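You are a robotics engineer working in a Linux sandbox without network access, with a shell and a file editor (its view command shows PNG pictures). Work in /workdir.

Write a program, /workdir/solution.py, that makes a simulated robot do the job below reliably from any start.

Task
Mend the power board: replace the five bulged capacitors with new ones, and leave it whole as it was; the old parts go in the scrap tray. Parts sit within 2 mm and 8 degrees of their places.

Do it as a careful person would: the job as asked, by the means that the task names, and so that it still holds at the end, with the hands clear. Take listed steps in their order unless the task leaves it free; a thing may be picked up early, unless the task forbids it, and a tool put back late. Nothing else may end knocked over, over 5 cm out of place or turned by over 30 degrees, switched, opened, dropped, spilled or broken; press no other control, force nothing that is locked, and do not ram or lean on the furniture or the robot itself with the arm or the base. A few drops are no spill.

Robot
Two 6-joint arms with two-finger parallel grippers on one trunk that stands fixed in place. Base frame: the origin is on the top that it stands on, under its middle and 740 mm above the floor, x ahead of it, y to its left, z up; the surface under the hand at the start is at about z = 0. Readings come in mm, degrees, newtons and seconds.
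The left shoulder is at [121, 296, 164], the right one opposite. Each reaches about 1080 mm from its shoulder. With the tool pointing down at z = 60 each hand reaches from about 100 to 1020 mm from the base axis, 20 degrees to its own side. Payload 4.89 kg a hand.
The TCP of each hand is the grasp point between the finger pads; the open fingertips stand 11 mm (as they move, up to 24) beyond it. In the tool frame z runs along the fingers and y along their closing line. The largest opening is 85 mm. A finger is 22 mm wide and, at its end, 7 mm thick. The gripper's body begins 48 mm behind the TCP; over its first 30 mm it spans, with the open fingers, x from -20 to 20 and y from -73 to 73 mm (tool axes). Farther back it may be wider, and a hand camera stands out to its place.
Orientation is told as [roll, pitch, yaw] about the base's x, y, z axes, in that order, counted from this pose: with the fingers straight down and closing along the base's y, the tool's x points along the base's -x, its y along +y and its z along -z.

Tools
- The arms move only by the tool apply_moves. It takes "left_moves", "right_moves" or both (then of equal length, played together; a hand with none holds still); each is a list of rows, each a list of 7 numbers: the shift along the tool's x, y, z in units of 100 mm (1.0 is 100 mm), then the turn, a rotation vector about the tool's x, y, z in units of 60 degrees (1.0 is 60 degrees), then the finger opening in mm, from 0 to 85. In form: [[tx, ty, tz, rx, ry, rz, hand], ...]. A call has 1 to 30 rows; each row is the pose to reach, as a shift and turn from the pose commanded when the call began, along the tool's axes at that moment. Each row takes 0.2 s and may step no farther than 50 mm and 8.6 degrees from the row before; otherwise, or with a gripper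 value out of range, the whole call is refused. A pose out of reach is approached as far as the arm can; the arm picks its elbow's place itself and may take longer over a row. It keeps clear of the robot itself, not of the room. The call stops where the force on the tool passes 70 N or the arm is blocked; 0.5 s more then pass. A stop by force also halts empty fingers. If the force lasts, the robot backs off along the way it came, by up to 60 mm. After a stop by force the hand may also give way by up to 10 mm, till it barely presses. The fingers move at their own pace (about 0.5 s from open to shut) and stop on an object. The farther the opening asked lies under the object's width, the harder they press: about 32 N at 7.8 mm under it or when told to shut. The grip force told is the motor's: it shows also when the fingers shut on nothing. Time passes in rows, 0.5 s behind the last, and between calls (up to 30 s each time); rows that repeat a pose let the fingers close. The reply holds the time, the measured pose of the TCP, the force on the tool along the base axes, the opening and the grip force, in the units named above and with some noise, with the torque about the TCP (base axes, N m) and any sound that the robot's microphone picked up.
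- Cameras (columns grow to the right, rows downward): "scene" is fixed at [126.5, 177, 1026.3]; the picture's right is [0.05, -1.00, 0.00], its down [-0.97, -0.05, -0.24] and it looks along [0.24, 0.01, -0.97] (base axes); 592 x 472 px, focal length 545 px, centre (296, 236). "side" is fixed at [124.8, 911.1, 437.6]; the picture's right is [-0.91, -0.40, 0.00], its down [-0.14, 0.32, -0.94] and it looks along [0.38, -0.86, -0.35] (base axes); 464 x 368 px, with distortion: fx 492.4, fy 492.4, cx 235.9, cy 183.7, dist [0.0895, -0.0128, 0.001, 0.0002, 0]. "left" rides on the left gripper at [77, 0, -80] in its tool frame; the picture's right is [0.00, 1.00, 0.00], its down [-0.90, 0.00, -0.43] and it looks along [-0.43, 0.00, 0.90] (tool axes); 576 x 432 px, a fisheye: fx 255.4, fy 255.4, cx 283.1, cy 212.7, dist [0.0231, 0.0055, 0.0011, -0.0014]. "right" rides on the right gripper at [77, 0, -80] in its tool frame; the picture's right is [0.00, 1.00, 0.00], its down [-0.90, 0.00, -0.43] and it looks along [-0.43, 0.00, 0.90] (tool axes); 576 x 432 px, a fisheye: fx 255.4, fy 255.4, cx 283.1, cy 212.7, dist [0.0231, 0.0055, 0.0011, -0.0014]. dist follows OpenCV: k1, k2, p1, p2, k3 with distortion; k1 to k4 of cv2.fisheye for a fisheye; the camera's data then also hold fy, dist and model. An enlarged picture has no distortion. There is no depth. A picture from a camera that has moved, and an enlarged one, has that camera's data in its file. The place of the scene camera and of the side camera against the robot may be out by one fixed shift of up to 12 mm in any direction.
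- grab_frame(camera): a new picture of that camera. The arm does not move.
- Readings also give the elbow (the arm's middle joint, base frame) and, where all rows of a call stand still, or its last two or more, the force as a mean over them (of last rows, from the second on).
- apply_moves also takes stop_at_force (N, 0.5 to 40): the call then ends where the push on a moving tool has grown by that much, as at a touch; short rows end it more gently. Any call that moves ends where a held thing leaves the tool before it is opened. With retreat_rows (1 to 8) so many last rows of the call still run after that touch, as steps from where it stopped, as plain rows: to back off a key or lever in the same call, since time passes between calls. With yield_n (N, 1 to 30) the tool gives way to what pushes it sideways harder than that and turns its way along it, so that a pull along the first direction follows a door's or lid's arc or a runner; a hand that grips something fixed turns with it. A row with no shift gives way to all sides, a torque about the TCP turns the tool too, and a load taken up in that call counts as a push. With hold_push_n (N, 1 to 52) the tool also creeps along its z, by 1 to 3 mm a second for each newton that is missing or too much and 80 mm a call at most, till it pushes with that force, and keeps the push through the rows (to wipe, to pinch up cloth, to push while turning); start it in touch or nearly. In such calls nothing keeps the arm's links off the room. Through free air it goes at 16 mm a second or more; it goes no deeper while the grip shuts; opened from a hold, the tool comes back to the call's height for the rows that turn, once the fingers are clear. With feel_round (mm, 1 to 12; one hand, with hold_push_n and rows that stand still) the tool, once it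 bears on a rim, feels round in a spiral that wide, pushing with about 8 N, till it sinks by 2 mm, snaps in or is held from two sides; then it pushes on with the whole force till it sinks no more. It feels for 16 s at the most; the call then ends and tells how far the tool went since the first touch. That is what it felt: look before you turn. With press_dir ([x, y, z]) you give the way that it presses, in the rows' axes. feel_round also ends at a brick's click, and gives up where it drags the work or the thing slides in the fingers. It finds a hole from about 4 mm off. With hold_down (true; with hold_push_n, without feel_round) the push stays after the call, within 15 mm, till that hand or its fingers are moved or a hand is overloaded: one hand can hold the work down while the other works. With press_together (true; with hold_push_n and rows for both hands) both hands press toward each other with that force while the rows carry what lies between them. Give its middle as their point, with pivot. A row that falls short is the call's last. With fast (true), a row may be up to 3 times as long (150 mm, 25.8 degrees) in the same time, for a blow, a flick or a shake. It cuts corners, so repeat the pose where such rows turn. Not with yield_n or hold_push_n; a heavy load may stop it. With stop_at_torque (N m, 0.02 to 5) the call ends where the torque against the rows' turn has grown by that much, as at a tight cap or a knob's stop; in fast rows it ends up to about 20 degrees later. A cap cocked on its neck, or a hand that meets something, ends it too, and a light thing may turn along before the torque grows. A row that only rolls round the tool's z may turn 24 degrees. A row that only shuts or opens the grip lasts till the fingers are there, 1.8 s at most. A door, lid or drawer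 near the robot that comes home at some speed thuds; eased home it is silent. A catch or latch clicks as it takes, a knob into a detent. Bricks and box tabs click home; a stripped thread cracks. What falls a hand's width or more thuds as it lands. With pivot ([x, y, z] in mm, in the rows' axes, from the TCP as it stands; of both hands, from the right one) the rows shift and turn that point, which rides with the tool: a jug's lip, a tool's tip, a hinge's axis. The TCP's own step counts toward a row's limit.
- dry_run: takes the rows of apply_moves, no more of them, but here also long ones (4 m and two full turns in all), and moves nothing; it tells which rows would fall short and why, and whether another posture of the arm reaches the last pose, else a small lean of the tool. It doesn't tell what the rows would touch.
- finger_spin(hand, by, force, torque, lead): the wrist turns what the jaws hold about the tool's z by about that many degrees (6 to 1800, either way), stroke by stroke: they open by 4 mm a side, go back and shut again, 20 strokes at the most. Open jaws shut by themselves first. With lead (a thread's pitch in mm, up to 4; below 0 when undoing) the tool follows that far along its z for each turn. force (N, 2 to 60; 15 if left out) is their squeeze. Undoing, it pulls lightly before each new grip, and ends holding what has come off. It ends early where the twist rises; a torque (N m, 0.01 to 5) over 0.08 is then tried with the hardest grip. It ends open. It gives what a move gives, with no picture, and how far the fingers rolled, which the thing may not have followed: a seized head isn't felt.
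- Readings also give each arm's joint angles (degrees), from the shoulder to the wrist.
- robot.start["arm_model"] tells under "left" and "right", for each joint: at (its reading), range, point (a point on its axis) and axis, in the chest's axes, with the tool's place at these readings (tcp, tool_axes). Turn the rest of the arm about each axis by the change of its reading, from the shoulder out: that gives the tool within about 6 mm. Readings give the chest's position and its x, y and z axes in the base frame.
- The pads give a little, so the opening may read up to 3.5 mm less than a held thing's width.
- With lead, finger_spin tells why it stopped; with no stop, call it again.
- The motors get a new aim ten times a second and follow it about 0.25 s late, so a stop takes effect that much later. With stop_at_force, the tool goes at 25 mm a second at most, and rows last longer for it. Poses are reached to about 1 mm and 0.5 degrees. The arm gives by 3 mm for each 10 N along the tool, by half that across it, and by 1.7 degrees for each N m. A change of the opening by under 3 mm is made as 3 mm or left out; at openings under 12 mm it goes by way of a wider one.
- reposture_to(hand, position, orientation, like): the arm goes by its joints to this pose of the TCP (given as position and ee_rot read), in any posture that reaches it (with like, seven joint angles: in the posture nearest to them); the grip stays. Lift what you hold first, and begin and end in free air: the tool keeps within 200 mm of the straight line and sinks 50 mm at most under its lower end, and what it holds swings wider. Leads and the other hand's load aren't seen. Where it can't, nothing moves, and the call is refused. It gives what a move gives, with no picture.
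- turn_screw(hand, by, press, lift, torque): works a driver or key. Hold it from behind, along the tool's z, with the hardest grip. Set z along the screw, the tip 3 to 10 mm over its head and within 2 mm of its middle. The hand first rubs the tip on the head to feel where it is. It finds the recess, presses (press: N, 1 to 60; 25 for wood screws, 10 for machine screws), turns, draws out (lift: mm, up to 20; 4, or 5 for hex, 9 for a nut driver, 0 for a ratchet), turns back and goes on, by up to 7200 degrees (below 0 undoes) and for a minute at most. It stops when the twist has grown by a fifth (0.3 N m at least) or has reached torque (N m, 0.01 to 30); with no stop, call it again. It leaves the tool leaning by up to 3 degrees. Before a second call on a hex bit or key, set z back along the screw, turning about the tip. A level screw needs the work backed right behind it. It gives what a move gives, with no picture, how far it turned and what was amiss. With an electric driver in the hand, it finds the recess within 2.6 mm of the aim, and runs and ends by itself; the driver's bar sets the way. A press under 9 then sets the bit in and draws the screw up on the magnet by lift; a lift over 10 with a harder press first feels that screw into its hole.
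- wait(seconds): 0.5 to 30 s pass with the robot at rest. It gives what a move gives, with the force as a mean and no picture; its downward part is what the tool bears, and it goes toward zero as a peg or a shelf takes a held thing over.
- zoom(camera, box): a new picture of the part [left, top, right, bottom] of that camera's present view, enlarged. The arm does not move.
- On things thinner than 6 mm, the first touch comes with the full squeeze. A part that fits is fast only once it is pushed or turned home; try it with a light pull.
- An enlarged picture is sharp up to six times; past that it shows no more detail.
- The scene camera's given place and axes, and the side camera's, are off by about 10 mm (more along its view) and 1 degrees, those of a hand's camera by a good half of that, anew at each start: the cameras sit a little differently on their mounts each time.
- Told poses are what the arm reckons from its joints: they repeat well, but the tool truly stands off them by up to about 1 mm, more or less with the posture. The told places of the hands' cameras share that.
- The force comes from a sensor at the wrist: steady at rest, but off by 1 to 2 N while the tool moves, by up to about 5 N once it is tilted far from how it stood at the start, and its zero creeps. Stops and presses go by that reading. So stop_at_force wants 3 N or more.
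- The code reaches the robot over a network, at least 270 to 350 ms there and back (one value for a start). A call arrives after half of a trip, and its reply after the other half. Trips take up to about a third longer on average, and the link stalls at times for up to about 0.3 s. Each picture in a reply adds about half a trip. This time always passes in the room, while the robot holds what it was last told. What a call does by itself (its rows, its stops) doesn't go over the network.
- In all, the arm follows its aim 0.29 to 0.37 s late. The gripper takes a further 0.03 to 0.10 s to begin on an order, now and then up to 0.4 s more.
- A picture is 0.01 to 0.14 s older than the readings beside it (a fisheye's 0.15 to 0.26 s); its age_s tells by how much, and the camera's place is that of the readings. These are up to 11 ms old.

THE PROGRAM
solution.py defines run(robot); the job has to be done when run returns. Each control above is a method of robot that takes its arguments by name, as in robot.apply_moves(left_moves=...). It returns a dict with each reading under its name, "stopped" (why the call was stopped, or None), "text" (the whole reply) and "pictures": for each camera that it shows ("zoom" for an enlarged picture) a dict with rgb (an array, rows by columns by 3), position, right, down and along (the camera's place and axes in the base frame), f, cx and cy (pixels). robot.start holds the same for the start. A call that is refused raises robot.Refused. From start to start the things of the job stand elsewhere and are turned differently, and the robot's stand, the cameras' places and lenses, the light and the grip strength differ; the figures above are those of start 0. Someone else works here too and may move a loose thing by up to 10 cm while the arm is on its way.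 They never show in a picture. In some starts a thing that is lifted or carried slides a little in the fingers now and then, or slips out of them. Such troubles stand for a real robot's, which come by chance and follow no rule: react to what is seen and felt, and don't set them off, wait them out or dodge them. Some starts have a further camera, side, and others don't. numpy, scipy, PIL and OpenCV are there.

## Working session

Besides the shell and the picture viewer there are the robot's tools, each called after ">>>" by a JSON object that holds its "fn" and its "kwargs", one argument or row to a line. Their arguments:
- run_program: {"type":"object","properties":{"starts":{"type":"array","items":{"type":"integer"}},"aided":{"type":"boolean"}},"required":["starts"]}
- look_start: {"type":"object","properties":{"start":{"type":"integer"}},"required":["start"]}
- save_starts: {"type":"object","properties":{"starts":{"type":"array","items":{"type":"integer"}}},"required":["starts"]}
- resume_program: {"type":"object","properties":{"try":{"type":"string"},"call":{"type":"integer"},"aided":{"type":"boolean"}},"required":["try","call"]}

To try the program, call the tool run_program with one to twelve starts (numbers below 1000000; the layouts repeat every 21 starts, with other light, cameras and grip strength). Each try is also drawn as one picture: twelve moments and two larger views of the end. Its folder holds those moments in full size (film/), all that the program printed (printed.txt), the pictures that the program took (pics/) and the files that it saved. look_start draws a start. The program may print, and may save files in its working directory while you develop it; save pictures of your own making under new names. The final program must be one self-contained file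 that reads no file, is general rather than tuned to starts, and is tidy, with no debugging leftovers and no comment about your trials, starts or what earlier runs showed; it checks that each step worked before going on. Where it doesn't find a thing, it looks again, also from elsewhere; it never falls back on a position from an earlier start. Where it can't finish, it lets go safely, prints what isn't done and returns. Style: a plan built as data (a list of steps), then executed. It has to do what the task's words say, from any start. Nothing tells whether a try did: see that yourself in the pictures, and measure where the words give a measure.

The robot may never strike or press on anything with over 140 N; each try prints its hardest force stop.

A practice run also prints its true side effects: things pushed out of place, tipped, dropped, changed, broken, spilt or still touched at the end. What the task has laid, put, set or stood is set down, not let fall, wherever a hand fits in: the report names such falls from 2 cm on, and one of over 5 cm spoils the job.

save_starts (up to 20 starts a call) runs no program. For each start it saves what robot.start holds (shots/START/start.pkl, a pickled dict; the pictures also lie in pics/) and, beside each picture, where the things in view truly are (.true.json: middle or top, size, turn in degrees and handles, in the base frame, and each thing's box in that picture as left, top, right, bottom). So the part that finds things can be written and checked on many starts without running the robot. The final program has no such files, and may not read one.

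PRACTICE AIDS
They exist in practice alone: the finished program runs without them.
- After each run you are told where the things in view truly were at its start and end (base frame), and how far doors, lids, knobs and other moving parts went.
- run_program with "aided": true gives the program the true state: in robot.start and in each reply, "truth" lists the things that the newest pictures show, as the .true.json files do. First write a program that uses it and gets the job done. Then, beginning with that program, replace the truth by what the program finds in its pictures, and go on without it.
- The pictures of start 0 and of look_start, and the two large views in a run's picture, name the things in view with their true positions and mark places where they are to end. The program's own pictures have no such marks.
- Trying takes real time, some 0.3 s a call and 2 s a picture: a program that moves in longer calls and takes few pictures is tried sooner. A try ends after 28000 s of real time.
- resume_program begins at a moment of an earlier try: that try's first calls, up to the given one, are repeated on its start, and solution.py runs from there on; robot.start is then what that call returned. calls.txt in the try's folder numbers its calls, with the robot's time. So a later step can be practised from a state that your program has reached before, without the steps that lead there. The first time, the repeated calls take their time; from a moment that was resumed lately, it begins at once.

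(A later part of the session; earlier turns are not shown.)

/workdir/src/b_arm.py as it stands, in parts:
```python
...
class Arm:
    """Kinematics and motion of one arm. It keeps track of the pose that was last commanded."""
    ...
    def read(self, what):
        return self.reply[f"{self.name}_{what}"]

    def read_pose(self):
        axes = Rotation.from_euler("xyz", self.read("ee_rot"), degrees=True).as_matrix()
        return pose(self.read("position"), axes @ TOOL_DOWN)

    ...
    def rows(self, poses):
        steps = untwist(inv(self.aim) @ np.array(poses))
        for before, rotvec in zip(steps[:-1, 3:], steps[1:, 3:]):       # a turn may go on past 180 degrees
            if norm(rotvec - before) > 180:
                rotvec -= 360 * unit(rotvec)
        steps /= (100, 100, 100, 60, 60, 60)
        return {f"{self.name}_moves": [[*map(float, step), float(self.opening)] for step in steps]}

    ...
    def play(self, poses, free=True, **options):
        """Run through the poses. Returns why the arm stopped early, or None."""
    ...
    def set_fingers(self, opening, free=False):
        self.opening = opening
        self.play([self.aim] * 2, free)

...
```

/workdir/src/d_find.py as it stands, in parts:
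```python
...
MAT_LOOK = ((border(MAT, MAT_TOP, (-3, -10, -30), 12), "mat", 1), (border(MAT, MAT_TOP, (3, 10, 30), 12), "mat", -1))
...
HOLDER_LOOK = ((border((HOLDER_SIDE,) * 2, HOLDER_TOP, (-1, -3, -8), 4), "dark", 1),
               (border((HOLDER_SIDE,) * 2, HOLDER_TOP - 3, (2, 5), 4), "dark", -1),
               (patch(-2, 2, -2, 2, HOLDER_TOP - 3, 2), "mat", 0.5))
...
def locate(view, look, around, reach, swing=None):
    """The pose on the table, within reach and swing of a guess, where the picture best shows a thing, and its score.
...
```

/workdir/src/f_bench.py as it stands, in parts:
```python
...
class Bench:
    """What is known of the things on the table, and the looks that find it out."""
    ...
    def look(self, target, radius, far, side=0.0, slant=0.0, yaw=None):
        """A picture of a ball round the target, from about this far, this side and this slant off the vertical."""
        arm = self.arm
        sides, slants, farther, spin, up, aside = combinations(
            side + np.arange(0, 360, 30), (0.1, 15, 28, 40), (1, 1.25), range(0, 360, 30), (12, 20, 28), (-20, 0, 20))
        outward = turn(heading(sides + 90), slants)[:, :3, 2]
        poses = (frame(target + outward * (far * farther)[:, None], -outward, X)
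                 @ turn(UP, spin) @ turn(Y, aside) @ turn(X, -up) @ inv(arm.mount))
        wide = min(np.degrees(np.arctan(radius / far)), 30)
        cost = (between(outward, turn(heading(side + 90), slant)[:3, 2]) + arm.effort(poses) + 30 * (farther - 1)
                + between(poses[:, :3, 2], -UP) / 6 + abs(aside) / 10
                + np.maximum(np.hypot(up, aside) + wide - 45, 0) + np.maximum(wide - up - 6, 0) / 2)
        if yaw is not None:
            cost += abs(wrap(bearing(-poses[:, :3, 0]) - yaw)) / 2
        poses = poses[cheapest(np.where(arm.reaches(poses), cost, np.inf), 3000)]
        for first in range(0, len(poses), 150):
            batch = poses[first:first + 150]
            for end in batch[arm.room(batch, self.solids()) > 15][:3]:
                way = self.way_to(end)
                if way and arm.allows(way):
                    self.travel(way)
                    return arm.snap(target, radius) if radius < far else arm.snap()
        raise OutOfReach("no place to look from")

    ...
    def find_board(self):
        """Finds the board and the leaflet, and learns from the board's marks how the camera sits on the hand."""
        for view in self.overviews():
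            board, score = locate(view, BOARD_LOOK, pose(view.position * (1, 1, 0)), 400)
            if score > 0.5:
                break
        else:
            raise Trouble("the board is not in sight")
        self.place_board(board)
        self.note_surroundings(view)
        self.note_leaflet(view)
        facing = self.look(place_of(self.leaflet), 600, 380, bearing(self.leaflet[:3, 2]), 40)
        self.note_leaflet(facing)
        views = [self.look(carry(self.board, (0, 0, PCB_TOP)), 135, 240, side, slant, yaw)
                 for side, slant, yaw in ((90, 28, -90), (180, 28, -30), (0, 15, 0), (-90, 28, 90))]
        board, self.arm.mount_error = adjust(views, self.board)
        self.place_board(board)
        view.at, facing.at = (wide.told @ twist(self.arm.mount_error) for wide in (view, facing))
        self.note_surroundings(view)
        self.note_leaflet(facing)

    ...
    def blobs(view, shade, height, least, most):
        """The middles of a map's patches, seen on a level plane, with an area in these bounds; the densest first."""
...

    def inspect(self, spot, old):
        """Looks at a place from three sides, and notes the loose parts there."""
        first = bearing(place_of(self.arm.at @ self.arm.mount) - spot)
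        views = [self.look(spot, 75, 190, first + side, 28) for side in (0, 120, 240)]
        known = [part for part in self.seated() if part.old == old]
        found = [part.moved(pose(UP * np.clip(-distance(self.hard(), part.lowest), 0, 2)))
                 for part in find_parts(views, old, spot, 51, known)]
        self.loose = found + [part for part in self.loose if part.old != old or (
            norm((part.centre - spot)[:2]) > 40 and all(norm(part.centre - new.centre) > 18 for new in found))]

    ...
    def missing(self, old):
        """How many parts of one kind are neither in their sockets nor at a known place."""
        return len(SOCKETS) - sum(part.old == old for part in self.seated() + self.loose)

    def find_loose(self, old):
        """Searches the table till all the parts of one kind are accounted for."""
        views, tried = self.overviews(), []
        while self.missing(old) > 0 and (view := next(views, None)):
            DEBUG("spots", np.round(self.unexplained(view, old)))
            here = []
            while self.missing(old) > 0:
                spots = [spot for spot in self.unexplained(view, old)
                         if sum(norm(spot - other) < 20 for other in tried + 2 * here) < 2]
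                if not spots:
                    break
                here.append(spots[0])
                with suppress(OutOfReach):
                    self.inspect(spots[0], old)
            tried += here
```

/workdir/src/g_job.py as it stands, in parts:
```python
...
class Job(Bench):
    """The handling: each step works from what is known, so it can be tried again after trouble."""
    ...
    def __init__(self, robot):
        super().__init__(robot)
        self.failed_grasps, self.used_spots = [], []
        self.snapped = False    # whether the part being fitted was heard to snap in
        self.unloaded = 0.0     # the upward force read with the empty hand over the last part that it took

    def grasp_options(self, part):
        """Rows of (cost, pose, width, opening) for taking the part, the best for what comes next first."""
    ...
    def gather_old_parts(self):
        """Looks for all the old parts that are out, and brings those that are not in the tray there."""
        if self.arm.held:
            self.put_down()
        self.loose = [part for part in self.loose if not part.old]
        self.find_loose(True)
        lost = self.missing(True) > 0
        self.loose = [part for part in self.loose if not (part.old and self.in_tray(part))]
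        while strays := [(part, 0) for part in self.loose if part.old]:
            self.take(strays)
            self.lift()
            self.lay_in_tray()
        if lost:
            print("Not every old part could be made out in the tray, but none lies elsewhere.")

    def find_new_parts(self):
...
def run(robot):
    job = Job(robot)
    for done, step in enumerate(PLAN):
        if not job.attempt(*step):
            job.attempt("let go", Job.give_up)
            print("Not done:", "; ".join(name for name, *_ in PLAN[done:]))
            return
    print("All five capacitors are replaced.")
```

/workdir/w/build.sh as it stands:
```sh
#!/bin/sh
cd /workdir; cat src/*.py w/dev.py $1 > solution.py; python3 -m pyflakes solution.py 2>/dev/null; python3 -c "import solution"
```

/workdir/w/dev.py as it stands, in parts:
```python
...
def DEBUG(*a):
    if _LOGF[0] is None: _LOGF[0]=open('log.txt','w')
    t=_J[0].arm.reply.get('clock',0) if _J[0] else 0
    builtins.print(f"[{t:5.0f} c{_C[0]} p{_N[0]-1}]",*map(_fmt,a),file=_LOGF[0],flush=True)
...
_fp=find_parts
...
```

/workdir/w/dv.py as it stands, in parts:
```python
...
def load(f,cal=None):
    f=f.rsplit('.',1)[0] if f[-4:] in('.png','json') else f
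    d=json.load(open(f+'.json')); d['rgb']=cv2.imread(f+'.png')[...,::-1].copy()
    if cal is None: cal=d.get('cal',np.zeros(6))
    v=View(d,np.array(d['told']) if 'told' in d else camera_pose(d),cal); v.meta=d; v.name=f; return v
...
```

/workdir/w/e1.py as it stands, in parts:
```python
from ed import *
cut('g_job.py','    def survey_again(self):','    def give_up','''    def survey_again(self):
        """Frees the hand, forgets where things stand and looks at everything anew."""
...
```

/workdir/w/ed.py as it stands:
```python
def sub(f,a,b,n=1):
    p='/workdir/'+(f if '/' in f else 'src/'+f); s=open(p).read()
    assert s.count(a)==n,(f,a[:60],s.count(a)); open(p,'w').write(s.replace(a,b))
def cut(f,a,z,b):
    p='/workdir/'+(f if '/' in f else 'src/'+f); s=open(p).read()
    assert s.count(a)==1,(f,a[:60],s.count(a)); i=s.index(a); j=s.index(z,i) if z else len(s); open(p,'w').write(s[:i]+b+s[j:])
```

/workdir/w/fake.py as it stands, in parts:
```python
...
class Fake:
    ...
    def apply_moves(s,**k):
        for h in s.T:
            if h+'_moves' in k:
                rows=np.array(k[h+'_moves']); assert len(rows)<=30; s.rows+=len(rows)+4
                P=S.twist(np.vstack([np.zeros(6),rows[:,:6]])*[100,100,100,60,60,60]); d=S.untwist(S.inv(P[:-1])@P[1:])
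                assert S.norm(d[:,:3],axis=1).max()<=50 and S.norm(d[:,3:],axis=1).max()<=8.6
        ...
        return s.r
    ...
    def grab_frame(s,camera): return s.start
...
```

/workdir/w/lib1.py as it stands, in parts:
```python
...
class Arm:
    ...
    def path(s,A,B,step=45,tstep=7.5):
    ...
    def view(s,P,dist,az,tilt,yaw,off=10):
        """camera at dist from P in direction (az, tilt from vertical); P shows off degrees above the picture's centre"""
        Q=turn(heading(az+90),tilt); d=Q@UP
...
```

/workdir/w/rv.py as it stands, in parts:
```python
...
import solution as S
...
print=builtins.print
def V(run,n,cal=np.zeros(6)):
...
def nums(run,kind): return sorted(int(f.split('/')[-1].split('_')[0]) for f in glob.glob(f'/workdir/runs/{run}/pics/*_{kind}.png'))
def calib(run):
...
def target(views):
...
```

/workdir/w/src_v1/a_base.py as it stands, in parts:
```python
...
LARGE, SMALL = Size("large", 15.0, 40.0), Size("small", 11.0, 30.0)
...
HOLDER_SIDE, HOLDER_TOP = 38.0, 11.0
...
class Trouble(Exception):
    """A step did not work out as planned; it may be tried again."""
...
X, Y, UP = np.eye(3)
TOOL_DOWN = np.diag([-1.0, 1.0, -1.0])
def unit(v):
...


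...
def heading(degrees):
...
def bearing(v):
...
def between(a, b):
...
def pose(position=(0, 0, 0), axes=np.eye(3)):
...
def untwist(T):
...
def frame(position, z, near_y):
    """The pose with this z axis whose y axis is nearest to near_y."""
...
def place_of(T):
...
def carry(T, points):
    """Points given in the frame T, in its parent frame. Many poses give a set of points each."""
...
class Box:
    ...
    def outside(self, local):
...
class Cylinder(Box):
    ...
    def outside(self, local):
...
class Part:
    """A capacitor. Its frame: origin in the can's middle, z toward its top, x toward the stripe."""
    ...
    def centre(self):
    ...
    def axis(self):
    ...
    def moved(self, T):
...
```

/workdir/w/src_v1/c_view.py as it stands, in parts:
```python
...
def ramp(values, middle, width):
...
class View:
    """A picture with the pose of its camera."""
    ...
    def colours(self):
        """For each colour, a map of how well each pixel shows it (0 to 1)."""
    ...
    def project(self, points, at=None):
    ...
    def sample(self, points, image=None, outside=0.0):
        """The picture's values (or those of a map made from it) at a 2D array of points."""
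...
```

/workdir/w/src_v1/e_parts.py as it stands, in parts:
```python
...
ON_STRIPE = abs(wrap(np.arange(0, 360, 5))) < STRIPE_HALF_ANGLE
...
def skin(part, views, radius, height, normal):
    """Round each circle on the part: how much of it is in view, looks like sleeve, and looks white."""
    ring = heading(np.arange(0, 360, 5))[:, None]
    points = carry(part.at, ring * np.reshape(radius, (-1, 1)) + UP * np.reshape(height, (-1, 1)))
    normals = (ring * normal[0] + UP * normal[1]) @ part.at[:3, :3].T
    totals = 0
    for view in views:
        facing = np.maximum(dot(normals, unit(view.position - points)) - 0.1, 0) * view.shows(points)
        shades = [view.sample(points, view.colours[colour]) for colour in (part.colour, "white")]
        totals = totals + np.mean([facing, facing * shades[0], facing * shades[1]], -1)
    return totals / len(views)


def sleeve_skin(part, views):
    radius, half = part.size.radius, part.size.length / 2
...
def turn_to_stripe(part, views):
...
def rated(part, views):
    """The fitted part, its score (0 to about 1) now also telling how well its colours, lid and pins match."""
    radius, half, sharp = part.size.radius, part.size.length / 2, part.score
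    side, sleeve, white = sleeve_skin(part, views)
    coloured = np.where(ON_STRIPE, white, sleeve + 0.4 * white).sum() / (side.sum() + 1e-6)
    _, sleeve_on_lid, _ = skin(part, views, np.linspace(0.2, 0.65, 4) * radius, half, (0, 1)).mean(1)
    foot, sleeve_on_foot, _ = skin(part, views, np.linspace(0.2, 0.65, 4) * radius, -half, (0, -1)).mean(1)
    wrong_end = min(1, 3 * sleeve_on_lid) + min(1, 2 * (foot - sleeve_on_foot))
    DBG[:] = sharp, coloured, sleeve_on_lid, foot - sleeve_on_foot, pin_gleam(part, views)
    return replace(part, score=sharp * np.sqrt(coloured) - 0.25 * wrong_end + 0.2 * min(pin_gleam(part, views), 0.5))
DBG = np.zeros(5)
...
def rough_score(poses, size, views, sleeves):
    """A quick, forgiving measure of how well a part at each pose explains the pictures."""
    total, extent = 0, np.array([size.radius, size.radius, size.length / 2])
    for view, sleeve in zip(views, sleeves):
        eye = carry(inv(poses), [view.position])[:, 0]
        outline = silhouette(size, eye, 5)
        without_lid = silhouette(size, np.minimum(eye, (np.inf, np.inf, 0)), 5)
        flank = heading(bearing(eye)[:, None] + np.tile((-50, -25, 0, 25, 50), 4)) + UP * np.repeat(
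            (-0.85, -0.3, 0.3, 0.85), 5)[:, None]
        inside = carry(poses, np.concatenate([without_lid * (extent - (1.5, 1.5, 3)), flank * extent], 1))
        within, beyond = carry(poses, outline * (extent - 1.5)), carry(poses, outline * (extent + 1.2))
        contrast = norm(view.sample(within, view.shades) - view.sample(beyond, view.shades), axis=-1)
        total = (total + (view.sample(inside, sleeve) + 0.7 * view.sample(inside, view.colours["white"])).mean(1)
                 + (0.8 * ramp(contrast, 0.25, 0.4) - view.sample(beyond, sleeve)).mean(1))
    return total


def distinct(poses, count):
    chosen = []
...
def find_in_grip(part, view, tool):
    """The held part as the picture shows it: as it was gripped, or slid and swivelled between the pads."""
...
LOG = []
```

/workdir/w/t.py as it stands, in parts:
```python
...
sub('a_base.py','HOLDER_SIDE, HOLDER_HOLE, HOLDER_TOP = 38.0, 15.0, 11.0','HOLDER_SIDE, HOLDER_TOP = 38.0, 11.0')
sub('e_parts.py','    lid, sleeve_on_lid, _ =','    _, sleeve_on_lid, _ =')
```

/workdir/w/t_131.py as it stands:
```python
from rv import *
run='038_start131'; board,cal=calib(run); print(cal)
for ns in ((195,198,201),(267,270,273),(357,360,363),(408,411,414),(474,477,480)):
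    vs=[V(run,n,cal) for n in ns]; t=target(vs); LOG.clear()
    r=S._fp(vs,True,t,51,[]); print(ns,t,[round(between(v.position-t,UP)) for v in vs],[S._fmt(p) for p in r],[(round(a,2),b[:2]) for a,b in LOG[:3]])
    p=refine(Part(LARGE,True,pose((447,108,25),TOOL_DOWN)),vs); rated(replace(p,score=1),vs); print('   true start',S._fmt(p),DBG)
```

```bash
cd /workdir && python3 - <<'E'
import sys; sys.path.insert(0,'w')
from ed import *
sub('e_parts.py','''    coloured = np.where(ON_STRIPE, white, sleeve + 0.4 * white).sum() / (side.sum() + 1e-6)
''','')
sub('e_parts.py','''    wrong_end = min''','''    coloured = ((4 * half * np.where(ON_STRIPE, white, sleeve + 0.4 * white).mean() + radius * sleeve_on_foot)
                / (4 * half * side.mean() + radius * foot + 1e-6))
    wrong_end = min''')
cut('e_parts.py','        inside = carry(poses, np.concatenate([without_lid','    return total\n\n\ndef distinct','''        inside = carry(poses, np.concatenate([without_lid * (extent - (1.5, 1.5, 3)), flank * extent], 1))
        on_flank = (view.sample(inside, sleeve) + 0.7 * view.sample(inside, view.colours["white"])).mean(1)
        on_foot = view.sample(carry(poses, (0.75 * heading(np.arange(0, 360, 45)) - UP) * extent), sleeve).mean(1)
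        foot_share = np.minimum(unit(eye)[:, 2], 0) ** 4
        within, beyond = carry(poses, outline * (extent - 1.5)), carry(poses, outline * (extent + 1.2))
        contrast = norm(view.sample(within, view.shades) - view.sample(beyond, view.shades), axis=-1)
        total = (total + on_flank + foot_share * (on_foot - on_flank)
                 + (0.8 * ramp(contrast, 0.25, 0.4) - view.sample(beyond, sleeve)).mean(1))
''')
E
sh w/build.sh; cd w && python3 t_131.py
```

```text
[-7.18  4.14  1.38  0.23 -0.15 -0.1 ]
(195, 198, 201) [451.94 125.78   9.24] [28, 30, 24] ['<old large [446.7 107.6  23.4] tilt 179.9 hd -124 sc 0.76>'] [(np.float64(0.79), [(0.76, 'l'), (0.37, 's')]), (np.float64(0.46), [(0.21, 's'), (0.2, 's')]), (np.float64(0.41), [(0.22, 's'), (0.22, 's')])]
   true start <old large [446.7 107.6  23.4] tilt 179.9 hd -123 sc 0.76> [1.   0.73 0.   0.01 0.25]
(267, 270, 273) [445.2   90.94  32.08] [31, 28, 33] ['<old large [446.7 107.6  23.3] tilt 179.6 hd -116 sc 0.71>'] [(np.float64(0.79), [(0.71, 'l'), (0.42, 'l')]), (np.float64(0.34), [(0.23, 's'), (0.22, 's')]), (np.float64(0.27), [(0.04, 'l'), (0.02, 's')])]
   true start <old large [446.7 107.6  23.2] tilt 179.6 hd -114 sc 0.71> [1.   0.71 0.   0.01 0.31]
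(357, 360, 363) [387.71  60.52  32.91] [34, 31, 27] [] [(np.float64(0.39), [(0.27, 's'), (0.23, 's')]), (np.float64(0.34), [(0.21, 's'), (0.03, 's')]), (np.float64(0.34), [(0.25, 'l'), (0.15, 'l')])]
   true start <old large [446.7 108.1  22.2] tilt 179.1 hd -3 sc 0.25> [1.   0.38 0.   0.25 0.07]
(408, 411, 414) [426.45  98.95  14.32] [25, 28, 31] [] [(np.float64(0.61), [(0.23, 's'), (0.23, 'l')]), (np.float64(0.57), [(0.58, 'l'), (0.58, 'l')]), (np.float64(0.45), [(0.18, 's'), (0.17, 's')])]
   true start <old large [446.6 107.7  23.2] tilt 179.8 hd -101 sc 0.58> [1.   0.57 0.   0.19 0.21]
(474, 477, 480) [451.59 125.85   9.92] [29, 30, 24] ['<old large [446.7 107.7  23.5] tilt 180.0 hd -160 sc 0.77>'] [(np.float64(0.79), [(0.77, 'l'), (0.77, 'l')]), (np.float64(0.45), [(0.21, 's'), (0.21, 's')]), (np.float64(0.42), [(0.23, 's'), (0.23, 's')])]
   true start <old large [446.7 107.7  23.5] tilt 180.0 hd -155 sc 0.77> [1.   0.73 0.   0.01 0.34]
```

```bash
cd /workdir && cat > w/t_fp.py <<'E'
from rv import *
from multiprocessing import Pool
def triples(run,lo,hi):
    z=[n for n in nums(run,'zoom') if lo<n<hi]; return [z[i:i+3] for i in range(0,len(z)-2)]
def ok(vs):
    t=target(vs); return all(170<norm(v.position-t)<260 and norm(v.project(t)-288)<45 for v in vs) and 5<t[2]<40
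run='038_start131'; board,cal=calib(run)
def one(ns):
    cv2.setNumThreads(1)
    vs=[V(run,n,cal) for n in ns]
    if not ok(vs): return None
    LOG.clear(); r=S._fp(vs,True,target(vs),51,[])
    return ns[0],[(p.size.name[0],*p.centre.round().astype(int).tolist(),round(float(p.score),2)) for p in r],max([b[0][0] for a,b in LOG if b[0][0]<=.6],default=0)
with Pool(2) as P: R=[r for r in P.map(one,triples(run,191,520)) if r]
print(len(R)); print([r[1] for r in R if r[1]]); print(sorted(r[2] for r in R)[::-1][:12])
E
cd w && OMP_NUM_THREADS=1 timeout 570 python3 t_fp.py
```

```text
(no output)
```

```bash
cd /workdir/w && cat > t_fp.py <<'E'
from rv import *
def triples(run,lo,hi):
    z=[n for n in nums(run,'zoom') if lo<n<hi]; return [z[i:i+3] for i in range(0,len(z)-2)]
def ok(vs):
    t=target(vs); return all(170<norm(v.position-t)<260 and norm(v.project(t)-np.array(v.rgb.shape[1::-1])/2)<45 for v in vs) and 5<t[2]<40
run='038_start131'; board,cal=calib(run)
t0=time.time()
for ns in triples(run,191,520):
    vs=[V(run,n,cal) for n in ns]
    if not ok(vs): continue
    LOG.clear(); r=S._fp(vs,True,target(vs),51,[])
    print(ns[0],*[(p.size.name[0],*p.centre.round().astype(int).tolist(),round(float(p.score),2)) for p in r],max([b[0][0] for a,b in LOG if b[0][0]<=.6],default=0),end=' | ',flush=True)
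print(time.time()-t0)
E
timeout 570 python3 t_fp.py
```

```text
195 ('l', 447, 108, 23, 0.76) 0.26 | 205 ('l', 397, -149, 22, 0.87) ('s', 373, -101, 18, 0.81) 0 | 214 ('s', 290, -101, 19, 0.78) ('s', 302, -172, 19, 0.6) 0.6 | 234 0.26 | 244 0.37 | 254 0.38 | 277 0.32 | 306 0.26 | 319 0.28 | 328 0.3 | 338 0.29 | 379 0.32 | 399 0.33 | 408 0.58 | 430 0.27 | 440 0.28 | 449 0.39 | 474 ('l', 447, 108, 23, 0.77) 0.24 | 484 ('l', 397, -149, 23, 0.88) ('s', 373, -101, 19, 0.81) 0 | 493 ('s', 290, -101, 18, 0.78) ('s', 302, -172, 19, 0.69) 0 | 511 0.26 | 189.67172598838806
```

```bash
cd /workdir && python3 - <<'E'
import sys; sys.path.insert(0,'w')
from ed import *
sub('f_bench.py','(0.1, 15, 28, 40), (1, 1.25)','(0.1, 15, 28, 44), (1, 1.25)')
sub('f_bench.py','bearing(self.leaflet[:3, 2]), 40)','bearing(self.leaflet[:3, 2]), 44)')
sub('f_bench.py','def inspect(self, spot, old):','def inspect(self, spot, old, slant):')
sub('f_bench.py','first + side, 28) for side','first + side, slant) for side')
sub('f_bench.py','''        """Searches the table till all the parts of one kind are accounted for."""''','''        """Searches till all the parts of one kind are accounted for; a second look at a place is a flatter one."""''')
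sub('f_bench.py','''                    self.inspect(spots[0], old)
''','''                    self.inspect(spots[0], old, 44 if any(norm(spots[0] - other) < 35 for other in tried) else 28)
''')
sub('g_job.py','''        lost = self.missing(True) > 0
''','''        self.lost = max(self.missing(True), 0)
''')
sub('g_job.py','''        if lost:
            print("Not every old part could be made out in the tray, but none lies elsewhere.")
''','')
sub('g_job.py','''over the last part that it took
''','''over the last part that it took
        self.lost = 0           # how many old parts the last count found nowhere
''')
sub('g_job.py','''    print("All five capacitors are replaced.")''','''    if job.lost:
        print(f"Not done: the new parts are in, but {job.lost} of the old ones cannot be found, in the tray or outside.")
    else:
        print("All five capacitors are replaced, and the old ones lie in the tray.")''')
E
cat > w/stress.py <<'E'

# ---- development only: lets go of a carried part at a random moment, once per step
_rng=[None]; _dropped=set(); _stepname=['']; _travel=Bench.travel; _att=Job.attempt
def _att2(self,name,*a):
    _stepname[0]=name; return _att(self,name,*a)
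Job.attempt=_att2
def _travel2(self,way):
    arm=self.arm
    if _rng[0] is None: _rng[0]=np.random.default_rng(int(self.robot.start['pictures']['scene']['rgb'].sum())%100000)
    r=_rng[0]
    if way and arm.held and _stepname[0] not in _dropped and r.random()<(0.3 if arm.held.old else 0.5):
        _dropped.add(_stepname[0]); k=int(r.integers(0,len(way))); first=max(0,k-20)
        if first: arm.play(way[:first])
        poses=(way+3*way[-1:])[first:k+3]; rows=arm.rows(poses)
        for row in rows['right_moves'][k-first:]: row[6]=float(arm.grip_width+14)
        DEBUG('DROP',arm.held.moved(way[k]))
        arm.reply=self.robot.apply_moves(**rows); arm.aim=arm.at=arm.read_pose(); arm.held=None
        arm.set_fingers(0,True)
        raise Trouble('dropped on purpose')
    return _travel(self,way)
Bench.travel=_travel2
def print(*a):
    DEBUG('PRINT',*a)
    if 'on purpose' not in str(a): builtins.print(*a)
E
sh w/build.sh w/stress.py; awk 'length>120 && !/DEBUG|LOG/ {print FILENAME": "FNR}' src/*.py
```

```text
src/g_job.py: 502
```

>>> {"fn": "run_program", "kwargs": {
  "starts": [0,4,8,13],
  "aided": true
}}

```text
start 0: the program ran to its end; ended at 1259 s after 699 calls; force stops 0; side effects: none; picture: runs/039_start0/film.png
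truly, at the start (base frame, mm): new capacitor middle [509.0, 140.0, 15.0], turned 70.0 degrees; new capacitor middle [456.0, 261.0, 19.0], turned -14.0 degrees; new capacitor middle [434.0, 331.0, 15.0], turned 39.0 degrees; new capacitor middle [300.0, 370.0, 11.0], turned -112.0 degrees; new capacitor middle [365.0, 376.0, 11.0], turned -41.0 degrees; bulged capacitor middle [382.0, 58.0, 35.0], turned -90.0 degrees; bulged capacitor middle [322.0, 58.0, 35.0], turned -90.0 degrees; bulged capacitor middle [390.0, -2.0, 30.0], turned -90.0 degrees; bulged capacitor middle [342.0, -2.0, 30.0], turned -90.0 degrees; bulged capacitor middle [312.0, -48.0, 30.0], turned -90.0 degrees; scrap top [350.0, -186.0, 8.0], turned -90.0 degrees; recap leaflet middle [637.0, 44.0, 133.0], turned -91.0 degrees; power board middle [350.0, 36.0, 37.0], turned -90.0 degrees; recap kit mat middle [350.0, 36.0, 6.0], turned -90.0 degrees; microfibre cloth middle [335.0, 512.0, 15.0], its own corners [[419.0, 480.0, 9.0], [357.0, 535.0, 1.0], [215.0, 560.0, 1.0], [357.0, 409.0, 1.0]], 26% lying open; scrap tray middle [350.0, -186.0, 17.0], turned -90.0 degrees
truly, at the end (base frame, mm): new capacitor middle [323.0, 59.0, 35.0], turned -90.0 degrees; new capacitor middle [383.0, 59.0, 35.0], turned -90.0 degrees; new capacitor middle [391.0, -1.0, 30.0], turned -90.0 degrees; new capacitor middle [313.0, -47.0, 30.0], turned -90.0 degrees; new capacitor middle [343.0, -1.0, 30.0], turned -90.0 degrees; bulged capacitor middle [341.0, -193.0, 23.0], turned -60.0 degrees; bulged capacitor middle [399.0, -213.0, 23.0], turned 30.0 degrees; bulged capacitor middle [370.0, -148.0, 19.0], turned -120.0 degrees; bulged capacitor middle [299.0, -223.0, 19.0], turned -60.0 degrees;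 bulged capacitor middle [285.0, -152.0, 19.0], turned -121.0 degrees; scrap top [351.0, -185.0, 8.0], turned -90.0 degrees; power board middle [351.0, 37.0, 37.0], turned -90.0 degrees; recap kit mat middle [351.0, 37.0, 6.0], turned -90.0 degrees; recap leaflet middle [637.0, 44.0, 133.0], turned -91.0 degrees; scrap tray middle [351.0, -185.0, 17.0], turned -90.0 degrees
All five capacitors are replaced, and the old ones lie in the tray.
END clock 1259.2 cpu 125 calls 699 pics 164

start 4: the program ran to its end; ended at 1255 s after 640 calls; force stops 0; side effects: none; picture: runs/039_start4/film.png
truly, at the start (base frame, mm): new capacitor middle [399.0, 15.0, 19.0], turned -175.0 degrees; new capacitor middle [151.0, 240.0, 23.0], turned 171.0 degrees; new capacitor middle [341.0, 298.0, 15.0], turned 122.0 degrees; new capacitor middle [299.0, 382.0, 15.0], turned 125.0 degrees; new capacitor middle [279.0, 442.0, 11.0], turned -35.0 degrees; bulged capacitor middle [332.0, 108.0, 35.0], turned -90.0 degrees; bulged capacitor middle [272.0, 108.0, 35.0], turned -90.0 degrees; bulged capacitor middle [340.0, 48.0, 30.0], turned -90.0 degrees; bulged capacitor middle [292.0, 48.0, 30.0], turned -90.0 degrees; bulged capacitor middle [262.0, 2.0, 30.0], turned -90.0 degrees; scrap top [300.0, -136.0, 8.0], turned -90.0 degrees; recap leaflet middle [563.0, 54.0, 133.0], turned -91.0 degrees; microfibre cloth middle [285.0, 562.0, 15.0], its own corners [[369.0, 530.0, 9.0], [307.0, 585.0, 1.0], [165.0, 610.0, 1.0], [307.0, 459.0, 1.0]], 26% lying open; power board middle [300.0, 86.0, 37.0], turned -90.0 degrees; recap kit mat middle [300.0, 86.0, 6.0], turned -90.0 degrees; scrap tray middle [300.0, -136.0, 17.0], turned -90.0 degrees
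truly, at the end (base frame, mm): new capacitor middle [273.0, 110.0, 35.0], turned -90.0 degrees; new capacitor middle [333.0, 110.0, 35.0], turned -90.0 degrees; new capacitor middle [293.0, 49.0, 30.0], turned -90.0 degrees; new capacitor middle [341.0, 49.0, 30.0], turned -90.0 degrees; new capacitor middle [263.0, 3.0, 30.0], turned -90.0 degrees; bulged capacitor middle [308.0, -172.0, 23.0], turned -150.0 degrees; bulged capacitor middle [335.0, -109.0, 23.0], turned 30.0 degrees; bulged capacitor middle [358.0, -157.0, 19.0], turned -7.0 degrees; bulged capacitor middle [258.0, -167.0, 19.0], turned -60.0 degrees; bulged capacitor middle [238.0, -113.0, 19.0], turned -120.0 degrees; scrap top [301.0, -135.0, 8.0], turned -90.0 degrees; power board middle [301.0, 87.0, 37.0], turned -90.0 degrees; recap kit mat middle [301.0, 87.0, 6.0], turned -90.0 degrees; recap leaflet middle [563.0, 54.0, 133.0], turned -91.0 degrees; scrap tray middle [301.0, -135.0, 17.0], turned -90.0 degrees
fit a new C1: the part and its stripe cannot be made out in the fingers
fit a new C1: the part and its stripe cannot be made out in the fingers
All five capacitors are replaced, and the old ones lie in the tray.
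END clock 1254.5 cpu 143 calls 640 pics 155

start 8: the program ran to its end; ended at 1026 s after 535 calls; force stops 0; side effects: none; picture: runs/039_start8/film.png
truly, at the start (base frame, mm): new capacitor middle [427.0, 236.0, 19.0], turned -23.0 degrees; new capacitor middle [398.0, 411.0, 23.0], turned 106.0 degrees; new capacitor middle [135.0, 265.0, 11.0], turned 118.0 degrees; new capacitor middle [232.0, 454.0, 11.0], turned -68.0 degrees; new capacitor middle [186.0, 298.0, 15.0], turned 32.0 degrees; bulged capacitor middle [332.0, 108.0, 35.0], turned -90.0 degrees; bulged capacitor middle [272.0, 108.0, 35.0], turned -90.0 degrees; bulged capacitor middle [340.0, 48.0, 30.0], turned -90.0 degrees; bulged capacitor middle [292.0, 48.0, 30.0], turned -90.0 degrees; bulged capacitor middle [262.0, 2.0, 30.0], turned -90.0 degrees; scrap top [300.0, -136.0, 8.0], turned -90.0 degrees; microfibre cloth middle [285.0, 562.0, 15.0], its own corners [[369.0, 530.0, 9.0], [307.0, 585.0, 1.0], [165.0, 610.0, 1.0], [307.0, 459.0, 1.0]], 26% lying open; recap leaflet middle [573.0, 71.0, 133.0], turned -90.0 degrees; power board middle [300.0, 86.0, 37.0], turned -90.0 degrees; recap kit mat middle [300.0, 86.0, 6.0], turned -90.0 degrees; scrap tray middle [300.0, -136.0, 17.0], turned -90.0 degrees
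truly, at the end (base frame, mm): new capacitor middle [273.0, 110.0, 35.0], turned -90.0 degrees; new capacitor middle [333.0, 110.0, 35.0], turned -90.0 degrees; new capacitor middle [293.0, 49.0, 30.0], turned -90.0 degrees; new capacitor middle [263.0, 3.0, 30.0], turned -90.0 degrees; new capacitor middle [341.0, 49.0, 30.0], turned -90.0 degrees; bulged capacitor middle [338.0, -94.0, 23.0], turned -89.0 degrees; bulged capacitor middle [261.0, -114.0, 23.0], turned -119.0 degrees; bulged capacitor middle [309.0, -139.0, 19.0], turned -98.0 degrees; bulged capacitor middle [238.0, -159.0, 19.0], turned -60.0 degrees; bulged capacitor middle [342.0, -157.0, 19.0], turned 137.0 degrees; scrap top [301.0, -134.0, 8.0], turned -90.0 degrees; power board middle [301.0, 87.0, 37.0], turned -90.0 degrees; recap kit mat middle [301.0, 87.0, 6.0], turned -90.0 degrees; recap leaflet middle [573.0, 71.0, 133.0], turned -90.0 degrees; scrap tray middle [301.0, -134.0, 17.0], turned -90.0 degrees
All five capacitors are replaced, and the old ones lie in the tray.
END clock 1025.9 cpu 105 calls 535 pics 122

start 13: the program ran to its end; ended at 1227 s after 690 calls; force stops 0; side effects: none; picture: runs/039_start13/film.png
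truly, at the start (base frame, mm): new capacitor middle [355.0, 211.0, 28.0], turned 0.0 degrees; new capacitor middle [191.0, 278.0, 19.0], turned -61.0 degrees; new capacitor middle [359.0, 393.0, 11.0], turned -177.0 degrees; new capacitor middle [206.0, 381.0, 11.0], turned -6.0 degrees; new capacitor middle [301.0, 311.0, 20.0], turned 90.0 degrees; bulged capacitor middle [332.0, 58.0, 35.0], turned -90.0 degrees; bulged capacitor middle [272.0, 58.0, 35.0], turned -90.0 degrees; bulged capacitor middle [340.0, -2.0, 30.0], turned -90.0 degrees; bulged capacitor middle [292.0, -2.0, 30.0], turned -90.0 degrees; bulged capacitor middle [262.0, -48.0, 30.0], turned -90.0 degrees; scrap top [300.0, -186.0, 8.0], turned -90.0 degrees; recap leaflet middle [562.0, 106.0, 133.0], turned -91.0 degrees; power board middle [300.0, 36.0, 37.0], turned -90.0 degrees; microfibre cloth middle [285.0, 512.0, 15.0], its own corners [[369.0, 480.0, 9.0], [307.0, 535.0, 1.0], [165.0, 560.0, 1.0], [307.0, 409.0, 1.0]], 26% lying open; recap kit mat middle [300.0, 36.0, 6.0], turned -90.0 degrees; scrap tray middle [300.0, -186.0, 17.0], turned -90.0 degrees
truly, at the end (base frame, mm): new capacitor middle [333.0, 60.0, 35.0], turned -90.0 degrees; new capacitor middle [273.0, 60.0, 35.0], turned -90.0 degrees; new capacitor middle [341.0, -1.0, 30.0], turned -90.0 degrees; new capacitor middle [263.0, -47.0, 30.0], turned -90.0 degrees; new capacitor middle [293.0, -1.0, 30.0], turned -90.0 degrees; bulged capacitor middle [299.0, -161.0, 23.0], turned -150.0 degrees; bulged capacitor middle [237.0, -170.0, 23.0], turned 180.0 degrees; bulged capacitor middle [323.0, -209.0, 19.0], turned -103.0 degrees; bulged capacitor middle [345.0, -143.0, 19.0], turned -71.0 degrees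; bulged capacitor middle [243.0, -239.0, 19.0], turned 93.0 degrees; scrap top [301.0, -185.0, 8.0], turned -90.0 degrees; power board middle [301.0, 37.0, 37.0], turned -90.0 degrees; recap kit mat middle [301.0, 37.0, 6.0], turned -90.0 degrees; recap leaflet middle [563.0, 106.0, 133.0], turned -91.0 degrees; scrap tray middle [301.0, -185.0, 17.0], turned -90.0 degrees
All five capacitors are replaced, and the old ones lie in the tray.
END clock 1227.1 cpu 123 calls 690 pics 168
```

```bash
cd /workdir; grep -c DROP runs/039_*/log.txt; grep -B6 -A1 "cannot be made out" runs/039_start4/log.txt | sed 's/ \+/ /g' | cut -c1-190; grep leaflet runs/039_start13/log.txt; python3 - <<'E'
import json,glob
last=None
for f in sorted(glob.glob('/workdir/runs/039_start13/d*.json')):
    d=json.load(open(f))
    for t in d.get('truth') or []:
        if 'leaflet' in t['name']:
            c=(t['centre'],t['yaw'])
            if c!=last: print(f[-22:],c,[round(x[3]) for x in d['tool']][:3],prev if last else '')
            last=c
    prev=(f[-22:],[round(x[3]) for x in d['tool']][:3])
E
```

```text
runs/039_start0/log.txt:7
runs/039_start13/log.txt:9
runs/039_start4/log.txt:6
runs/039_start8/log.txt:5
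[ 409 c220 p58] take <new large [149.7 240.1 25.2] tilt 9.5 hd 96 sc 0.87> cost 5.98 opening 42.00 slant 9.45 lean 0.00 roll 0.16 refused 0
[ 422 c222 p59] confirm <new large [150.1 238.6 24.7] tilt 6.9 hd 85 sc 0.93> [ 0.49 -1.51 -0.44] 2.96 1.00
[ 426 c224 p59] grip 29.60 30.00 29.70 [-0.6, 0.6, 0.2]
[ 429 c225 p59] draw False -1.40
[ 441 c229 p60] socket [ 0.51 -0.19 0. ] 0.91
[ 441 c230 p61] held <new large [-0.2 -0.4 23.6] tilt 177.6 hd 60 sc 0.49> [ 0.01 -0.37 -0.8 ] 0.56 [0.49 0.55]
[ 441 c230 p61] PRINT fit a new C1: the part and its stripe cannot be made out in the fingers
[ 441 c230 p61] STEP fit a new C1
[ 444 c232 p62] socket [ 0.41 -0.16 0. ] 0.91
[ 444 c233 p63] held <new large [-0.2 -0.4 23.6] tilt 177.6 hd 60 sc 0.49> [ 0.05 -0.38 -0.84] 0.55 [0.49 0.53]
[ 444 c233 p63] PRINT fit a new C1: the part and its stripe cannot be made out in the fingers
[ 444 c234 p63] set_down <new large [274.3 261.4 31.5] tilt 0.1 hd -135 sc 0.93> cost 16.19 body 36.27 fingers 20.58 slant 2.97
[   12 c6 p0] leaflet [556.63 107.98   0.  ] -90.11 0.89
[   20 c9 p1] leaflet [560.89 105.59   0.  ] -90.15 0.97
[   39 c21 p5] leaflet [563.56 106.39   0.  ] -90.80 0.94
13/d000_overviews.json ([562.0, 106.0, 133.0], -91.0) [370, 30, 363] 
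13/d136_overviews.json ([563.0, 106.0, 133.0], -91.0) [370, 31, 359] ('rt13/d135_confirm.json', [442, 74, 65])
```

```bash
cd /workdir/w && cat > t_sq.py <<'E'
from rv import *
SZ={'large':LARGE,'small':SMALL}; R=[]
for f in sorted(glob.glob('/workdir/runs/03[79]_*/d*_measure_held.json')):
    d=json.load(open(f)); d['rgb']=cv2.imread(f[:-4]+'png')[...,::-1]
    v=View(d,np.array(d['told']),np.array(d['cal'])); v.of_grip=True; tool=np.array(d['tool'])
    h=Part(SZ[d['held'][0]],d['held'][1],np.array(d['held'][2]))
    if abs(h.axis[1])>.5: continue
    q=replace(h,at=frame(h.centre,h.axis*(1,0,1),h.at[:3,1]))
    a,b=(find_in_grip(p.moved(tool),v,tool).moved(inv(tool)) for p in (h,q))
    pa,pb=(p.centre-p.axis*(p.size.length/2+5) for p in (a,b))
    R.append((abs(np.degrees(h.axis[1])),a.score,b.score,abs((pa-pb)[1]),h.old))
R=np.array(R)
for lo,hi in ((0,.3),(.3,.7),(.7,1.5),(1.5,90)):
    m=(R[:,0]>=lo)&(R[:,0]<hi); print(lo,hi,m.sum(),R[m].mean(0),'min',R[m,1:3].min(0),'worse',(R[m,2]<R[m,1]-.03).sum(),'better',(R[m,2]>R[m,1]+.03).sum())
E
timeout 570 python3 t_sq.py; cd ..; python3 - <<'E'
L=[l.split() for l in open('runs/038_start136/calls.txt')]
import glob
pics=sorted(glob.glob('runs/038_start136/pics/*.png'))[4:]
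if pics[0].split('/')[-1].startswith('000'): print('odd')
pics=[p for p in sorted(glob.glob('runs/038_start136/pics/*.png')) if '/000_' not in p]
k=0;run=0
for l in L:
    if l[3] in('zoom','grab_frame'):
        if run>14: print(l[0],run,[p.split('/')[-1] for p in pics[k-3:k+2]])
        k+=1;run=0
    else: run+=l[3]=='apply_moves'
E
```

```text
0 0.3 129 [0.14 0.91 0.91 0.05 0.19] min [0.65 0.67] worse 1 better 2
0.3 0.7 63 [0.44 0.91 0.91 0.16 0.16] min [0.74 0.75] worse 1 better 7
0.7 1.5 4 [1.07 0.87 0.94 0.53 0.25] min [0.65 0.88] worse 0 better 2
1.5 90 3 [2.22 0.54 0.92 1.75 0.  ] min [0.49 0.9 ] worse 0 better 3
278 24 ['281_zoom.png', '284_zoom.png', '292_zoom.png', '319_zoom.png', '346_zoom.png']
304 24 ['284_zoom.png', '292_zoom.png', '319_zoom.png', '346_zoom.png', '375_right.png']
331 25 ['292_zoom.png', '319_zoom.png', '346_zoom.png', '375_right.png', '378_right.png']
```

```bash
cd /workdir && ls runs/038_start136/pics | grep png | sed -n '/^375/,+12p' | tr '\n' ' '; python3 - <<'E'
import glob
for r in ('033_start121','032_start114','032_start109'):
    L=[l.split() for l in open(f'runs/{r}/calls.txt')]
    pics=[p for p in sorted(glob.glob(f'runs/{r}/pics/*.png')) if '/000_' not in p]
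    k=0;run=0
    for l in L:
        if l[3] in('zoom','grab_frame'):
            if run>14: print(r,l[0],run,[p.split('/')[-1] for p in pics[k-2:k+1]])
            k+=1;run=0
        else: run+=l[3]=='apply_moves'
E
python3 w/tl.py 038_start136 3 440 284 292 346
```

```text
375_right.png 378_right.png 381_zoom.png 384_zoom.png 387_zoom.png 391_zoom.png 395_right.png 396_zoom.png 399_zoom.png 405_zoom.png 408_right.png 411_zoom.png 414_zoom.png 032_start114 258 24 ['261_zoom.png', '269_zoom.png', '297_zoom.png']
```

View /workdir/w/t.png

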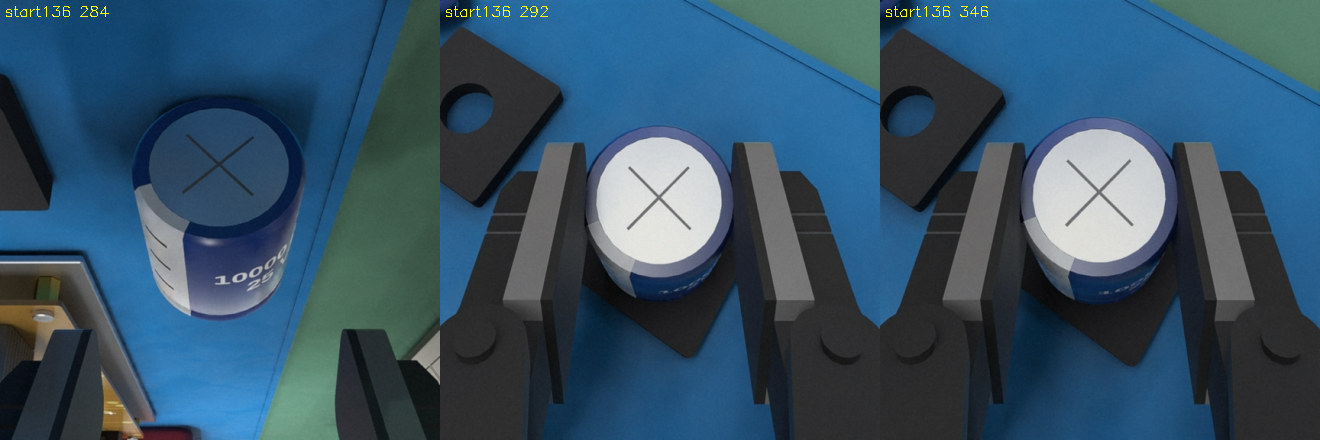

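```bash
cd /workdir && sed -n 250,258p runs/038_start136/calls.txt | tr '\n' ';'; cat > solution.py <<'E'
def run(robot):
    s=robot.start
    print([l for l in s["text"].splitlines() if l.startswith(("right_p","right_ee","right_g","right_f")) or "heard" in l], s["stopped"])
    r=robot.grab_frame(camera="right")
    print([(t["centre"],t["tilt"],t["foot_top_z"]) for t in r["truth"] if "new cap" in t["name"] and "tilt" in t],[t for t in r["truth"] if "new cap" in t["name"] and "tilt" not in t])
E
cd w && cat > t_136.py <<'E'
import shutil
from rv import *
run='038_start136'; board,cal=calib(run); print(untwist(board))
v=V(run,nums(run,'right')[1],cal); mat=locate(v,MAT_LOOK,board,120,40)[0]; print(untwist(mat))
for n in (nums(run,'zoom')[4],396):
  v=V(run,n,cal)
  for spot in Bench.blobs(v,v.colours['dark'],HOLDER_TOP,400,2400):
    at,s=locate(v,HOLDER_LOOK,pose((*spot[:2],mat[2,3]),mat[:3,:3]),12,45); print(n,place_of(at),round(float(s),2),end='; ')
  print()
E
```

```text
250 466.8 s dry_run;251 470.9 s apply_moves;252 471.3 s zoom;253 473.0 s apply_moves;254 474.9 s apply_moves;255 476.3 s apply_moves;256 477.7 s apply_moves;257 479.1 s apply_moves;258 480.6 s apply_moves;
```

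>>> {"fn": "resume_program", "kwargs": {
  "try": "038_start136",
  "call": 254,
  "aided": true
}}

```text
start 136: the program ran to its end; ended at 476 s after 1 calls; force stops 0; side effects: rc new0 is still touched; picture: runs/040_start136/film.png
truly, at the start (base frame, mm): new capacitor middle [509.0, 220.0, 15.0], turned -51.0 degrees; new capacitor middle [511.0, 280.0, 15.0], turned -113.0 degrees; new capacitor middle [226.0, 292.0, 15.0], turned 75.0 degrees; new capacitor middle [325.0, 200.0, 15.0], turned -170.0 degrees; new capacitor middle [316.0, 259.0, 20.0], turned -15.0 degrees; bulged capacitor middle [382.0, 8.0, 35.0], turned -90.0 degrees; bulged capacitor middle [322.0, 8.0, 35.0], turned -90.0 degrees; bulged capacitor middle [390.0, -52.0, 30.0], turned -90.0 degrees; bulged capacitor middle [342.0, -52.0, 30.0], turned -90.0 degrees; bulged capacitor middle [312.0, -98.0, 30.0], turned -90.0 degrees; scrap top [350.0, -236.0, 8.0], turned -90.0 degrees; recap leaflet middle [639.0, 10.0, 133.0], turned -90.0 degrees; microfibre cloth middle [335.0, 462.0, 15.0], its own corners [[419.0, 430.0, 9.0], [357.0, 485.0, 1.0], [215.0, 510.0, 1.0], [357.0, 359.0, 1.0]], 26% lying open; scrap tray middle [350.0, -236.0, 17.0], turned -90.0 degrees; power board middle [350.0, -14.0, 37.0], turned -90.0 degrees; recap kit mat middle [350.0, -14.0, 6.0], turned -90.0 degrees
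truly, at the end (base frame, mm): new capacitor middle [418.0, 236.0, 28.0], turned 78.0 degrees; new capacitor middle [511.0, 280.0, 15.0], turned -113.0 degrees; new capacitor middle [226.0, 292.0, 15.0], turned 72.0 degrees; new capacitor middle [325.0, 200.0, 15.0], turned -168.0 degrees; new capacitor middle [317.0, 259.0, 20.0], turned -15.0 degrees; bulged capacitor middle [290.0, -228.0, 23.0], turned 150.0 degrees; bulged capacitor middle [372.0, -263.0, 23.0], turned -90.0 degrees; bulged capacitor middle [403.0, -200.0, 19.0], turned -92.0 degrees; bulged capacitor middle [313.0, -194.0, 19.0], turned -120.0 degrees; bulged capacitor middle [300.0, -275.0, 19.0], turned -60.0 degrees; scrap top [350.0, -236.0, 8.0], turned -90.0 degrees; power board middle [350.0, -14.0, 37.0], turned -90.0 degrees; recap kit mat middle [350.0, -14.0, 6.0], turned -90.0 degrees; microfibre cloth middle [335.0, 462.0, 15.0], its own corners [[419.0, 430.0, 9.0], [357.0, 485.0, 1.0], [215.0, 510.0, 1.0], [357.0, 359.0, 1.0]], 26% lying open; recap leaflet middle [639.0, 10.0, 133.0], turned -90.0 degrees
['right_position: [426.5, 223.3, 58.0]', 'right_ee_rot: [0.9, 55.5, -56.4]', 'right_force: [-0.2, -1.5, 1.0]', 'right_gripper_width: 29.6', 'right_gripper_force: 39.2'] stopped in row 5 (right hand): the force on the tool changed by as much as was asked; the commanded pose now lies on the row's line, as far along as the tool got
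[([418.0, 236.0, 28.0], 1, [5.0, 51.0]), ([511.0, 280.0, 15.0], 90, [-4.0, 34.0]), ([226.0, 292.0, 15.0], 90, [4.0, 26.0]), ([325.0, 200.0, 15.0], 90, [4.0, 26.0]), ([317.0, 259.0, 20.0], 29, [-1.0, 40.0])] []
```

```bash
cd /workdir && sh w/build.sh && cd w && cat > t_136.py <<'E'
from rv import *
import pickle
run='038_start136'; board,cal=calib(run); print(untwist(board),cal)
T=pose((426.5,223.3,58.0),Rotation.from_euler('xyz',(0.9,55.5,-56.4),degrees=True).as_matrix()@TOOL_DOWN)
true=Part(LARGE,False,pose((418,236,31))).moved(inv(T)); print('true',true.centre,true.axis)
class R: start=pickle.load(open('/workdir/shots/0/start.pkl','rb'))
m=Arm(R,'right').told_mount
for n in (292,319,346):
    v=V(run,n,cal); v.of_grip=True; tool=v.told@inv(m)
    h=find_in_grip(turn_to_stripe(true.moved(tool),[v]),v,tool).moved(inv(tool)); print(n,h.centre,'along axis',(h.centre-true.centre)@true.axis,between(h.axis,true.axis),DBG[:2])
E
python3 t_136.py; cd ..; python3 - <<'E'
import glob,re,numpy as np
rows=[]
for f in glob.glob('runs/03[0-9]_*/log.txt'):
    L=open(f).read().splitlines()
    for i,l in enumerate(L):
        m=re.search(r'set_down <new (\w+).*tilt 0\.\d .*slant ([\d.]+)',l)
        if m:
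            d=[]
            for k in L[i+1:i+40]:
                if '] down [' in k: d.append(float(k.split('down [')[1].split(']')[0].split()[2]))
                elif 'stopped' not in k and '] held' not in k: break
            if d: rows.append((m[1][0],round(float(m[2])),d))
print(len(rows)); 
for s in 'ls':
  for lo,hi in ((0,40),(40,70)):
    a=np.array([r[2][-1] for r in rows if r[0]==s and lo<=r[1]<hi]); print(s,lo,len(a),np.percentile(a,[0,10,50,90,100]).round(1))
print([r for r in rows if len(r[2])>1])
E
```

```text
[350.01 -14.88  -0.04  -0.02   0.06 -89.67] [ 0.23 -5.75  8.65  0.03 -0.36 -0.23]
true [-13.6   -0.49  27.88] [ 0.82  0.01 -0.57]
292 [-17.53  -0.41  30.08] along axis -4.487010378384239 0.46760229507698114 [0.77 0.79]
319 [-14.46  -0.49  26.67] along axis -0.028822388683029103 2.8299961301838827 [0.93 0.95]
346 [-13.63  -0.43  26.62] along axis 0.6926693960137401 0.5583324676913581 [0.79 0.8 ]
87
l 0 2 [-0.6 -0.6 -0.5 -0.5 -0.4]
l 40 28 [-0.8 -0.6 -0.3  0.3  2.1]
s 0 5 [-0.9 -0.7 -0.4  0.1  0.2]
s 40 52 [-1.4 -1.  -0.7 -0.1  0.2]
[('s', 56, [5.5, 5.2, -0.2]), ('l', 56, [4.96, 4.96, 3.86, 4.66, -0.54]), ('s', 55, [4.42, -1.08])]
```

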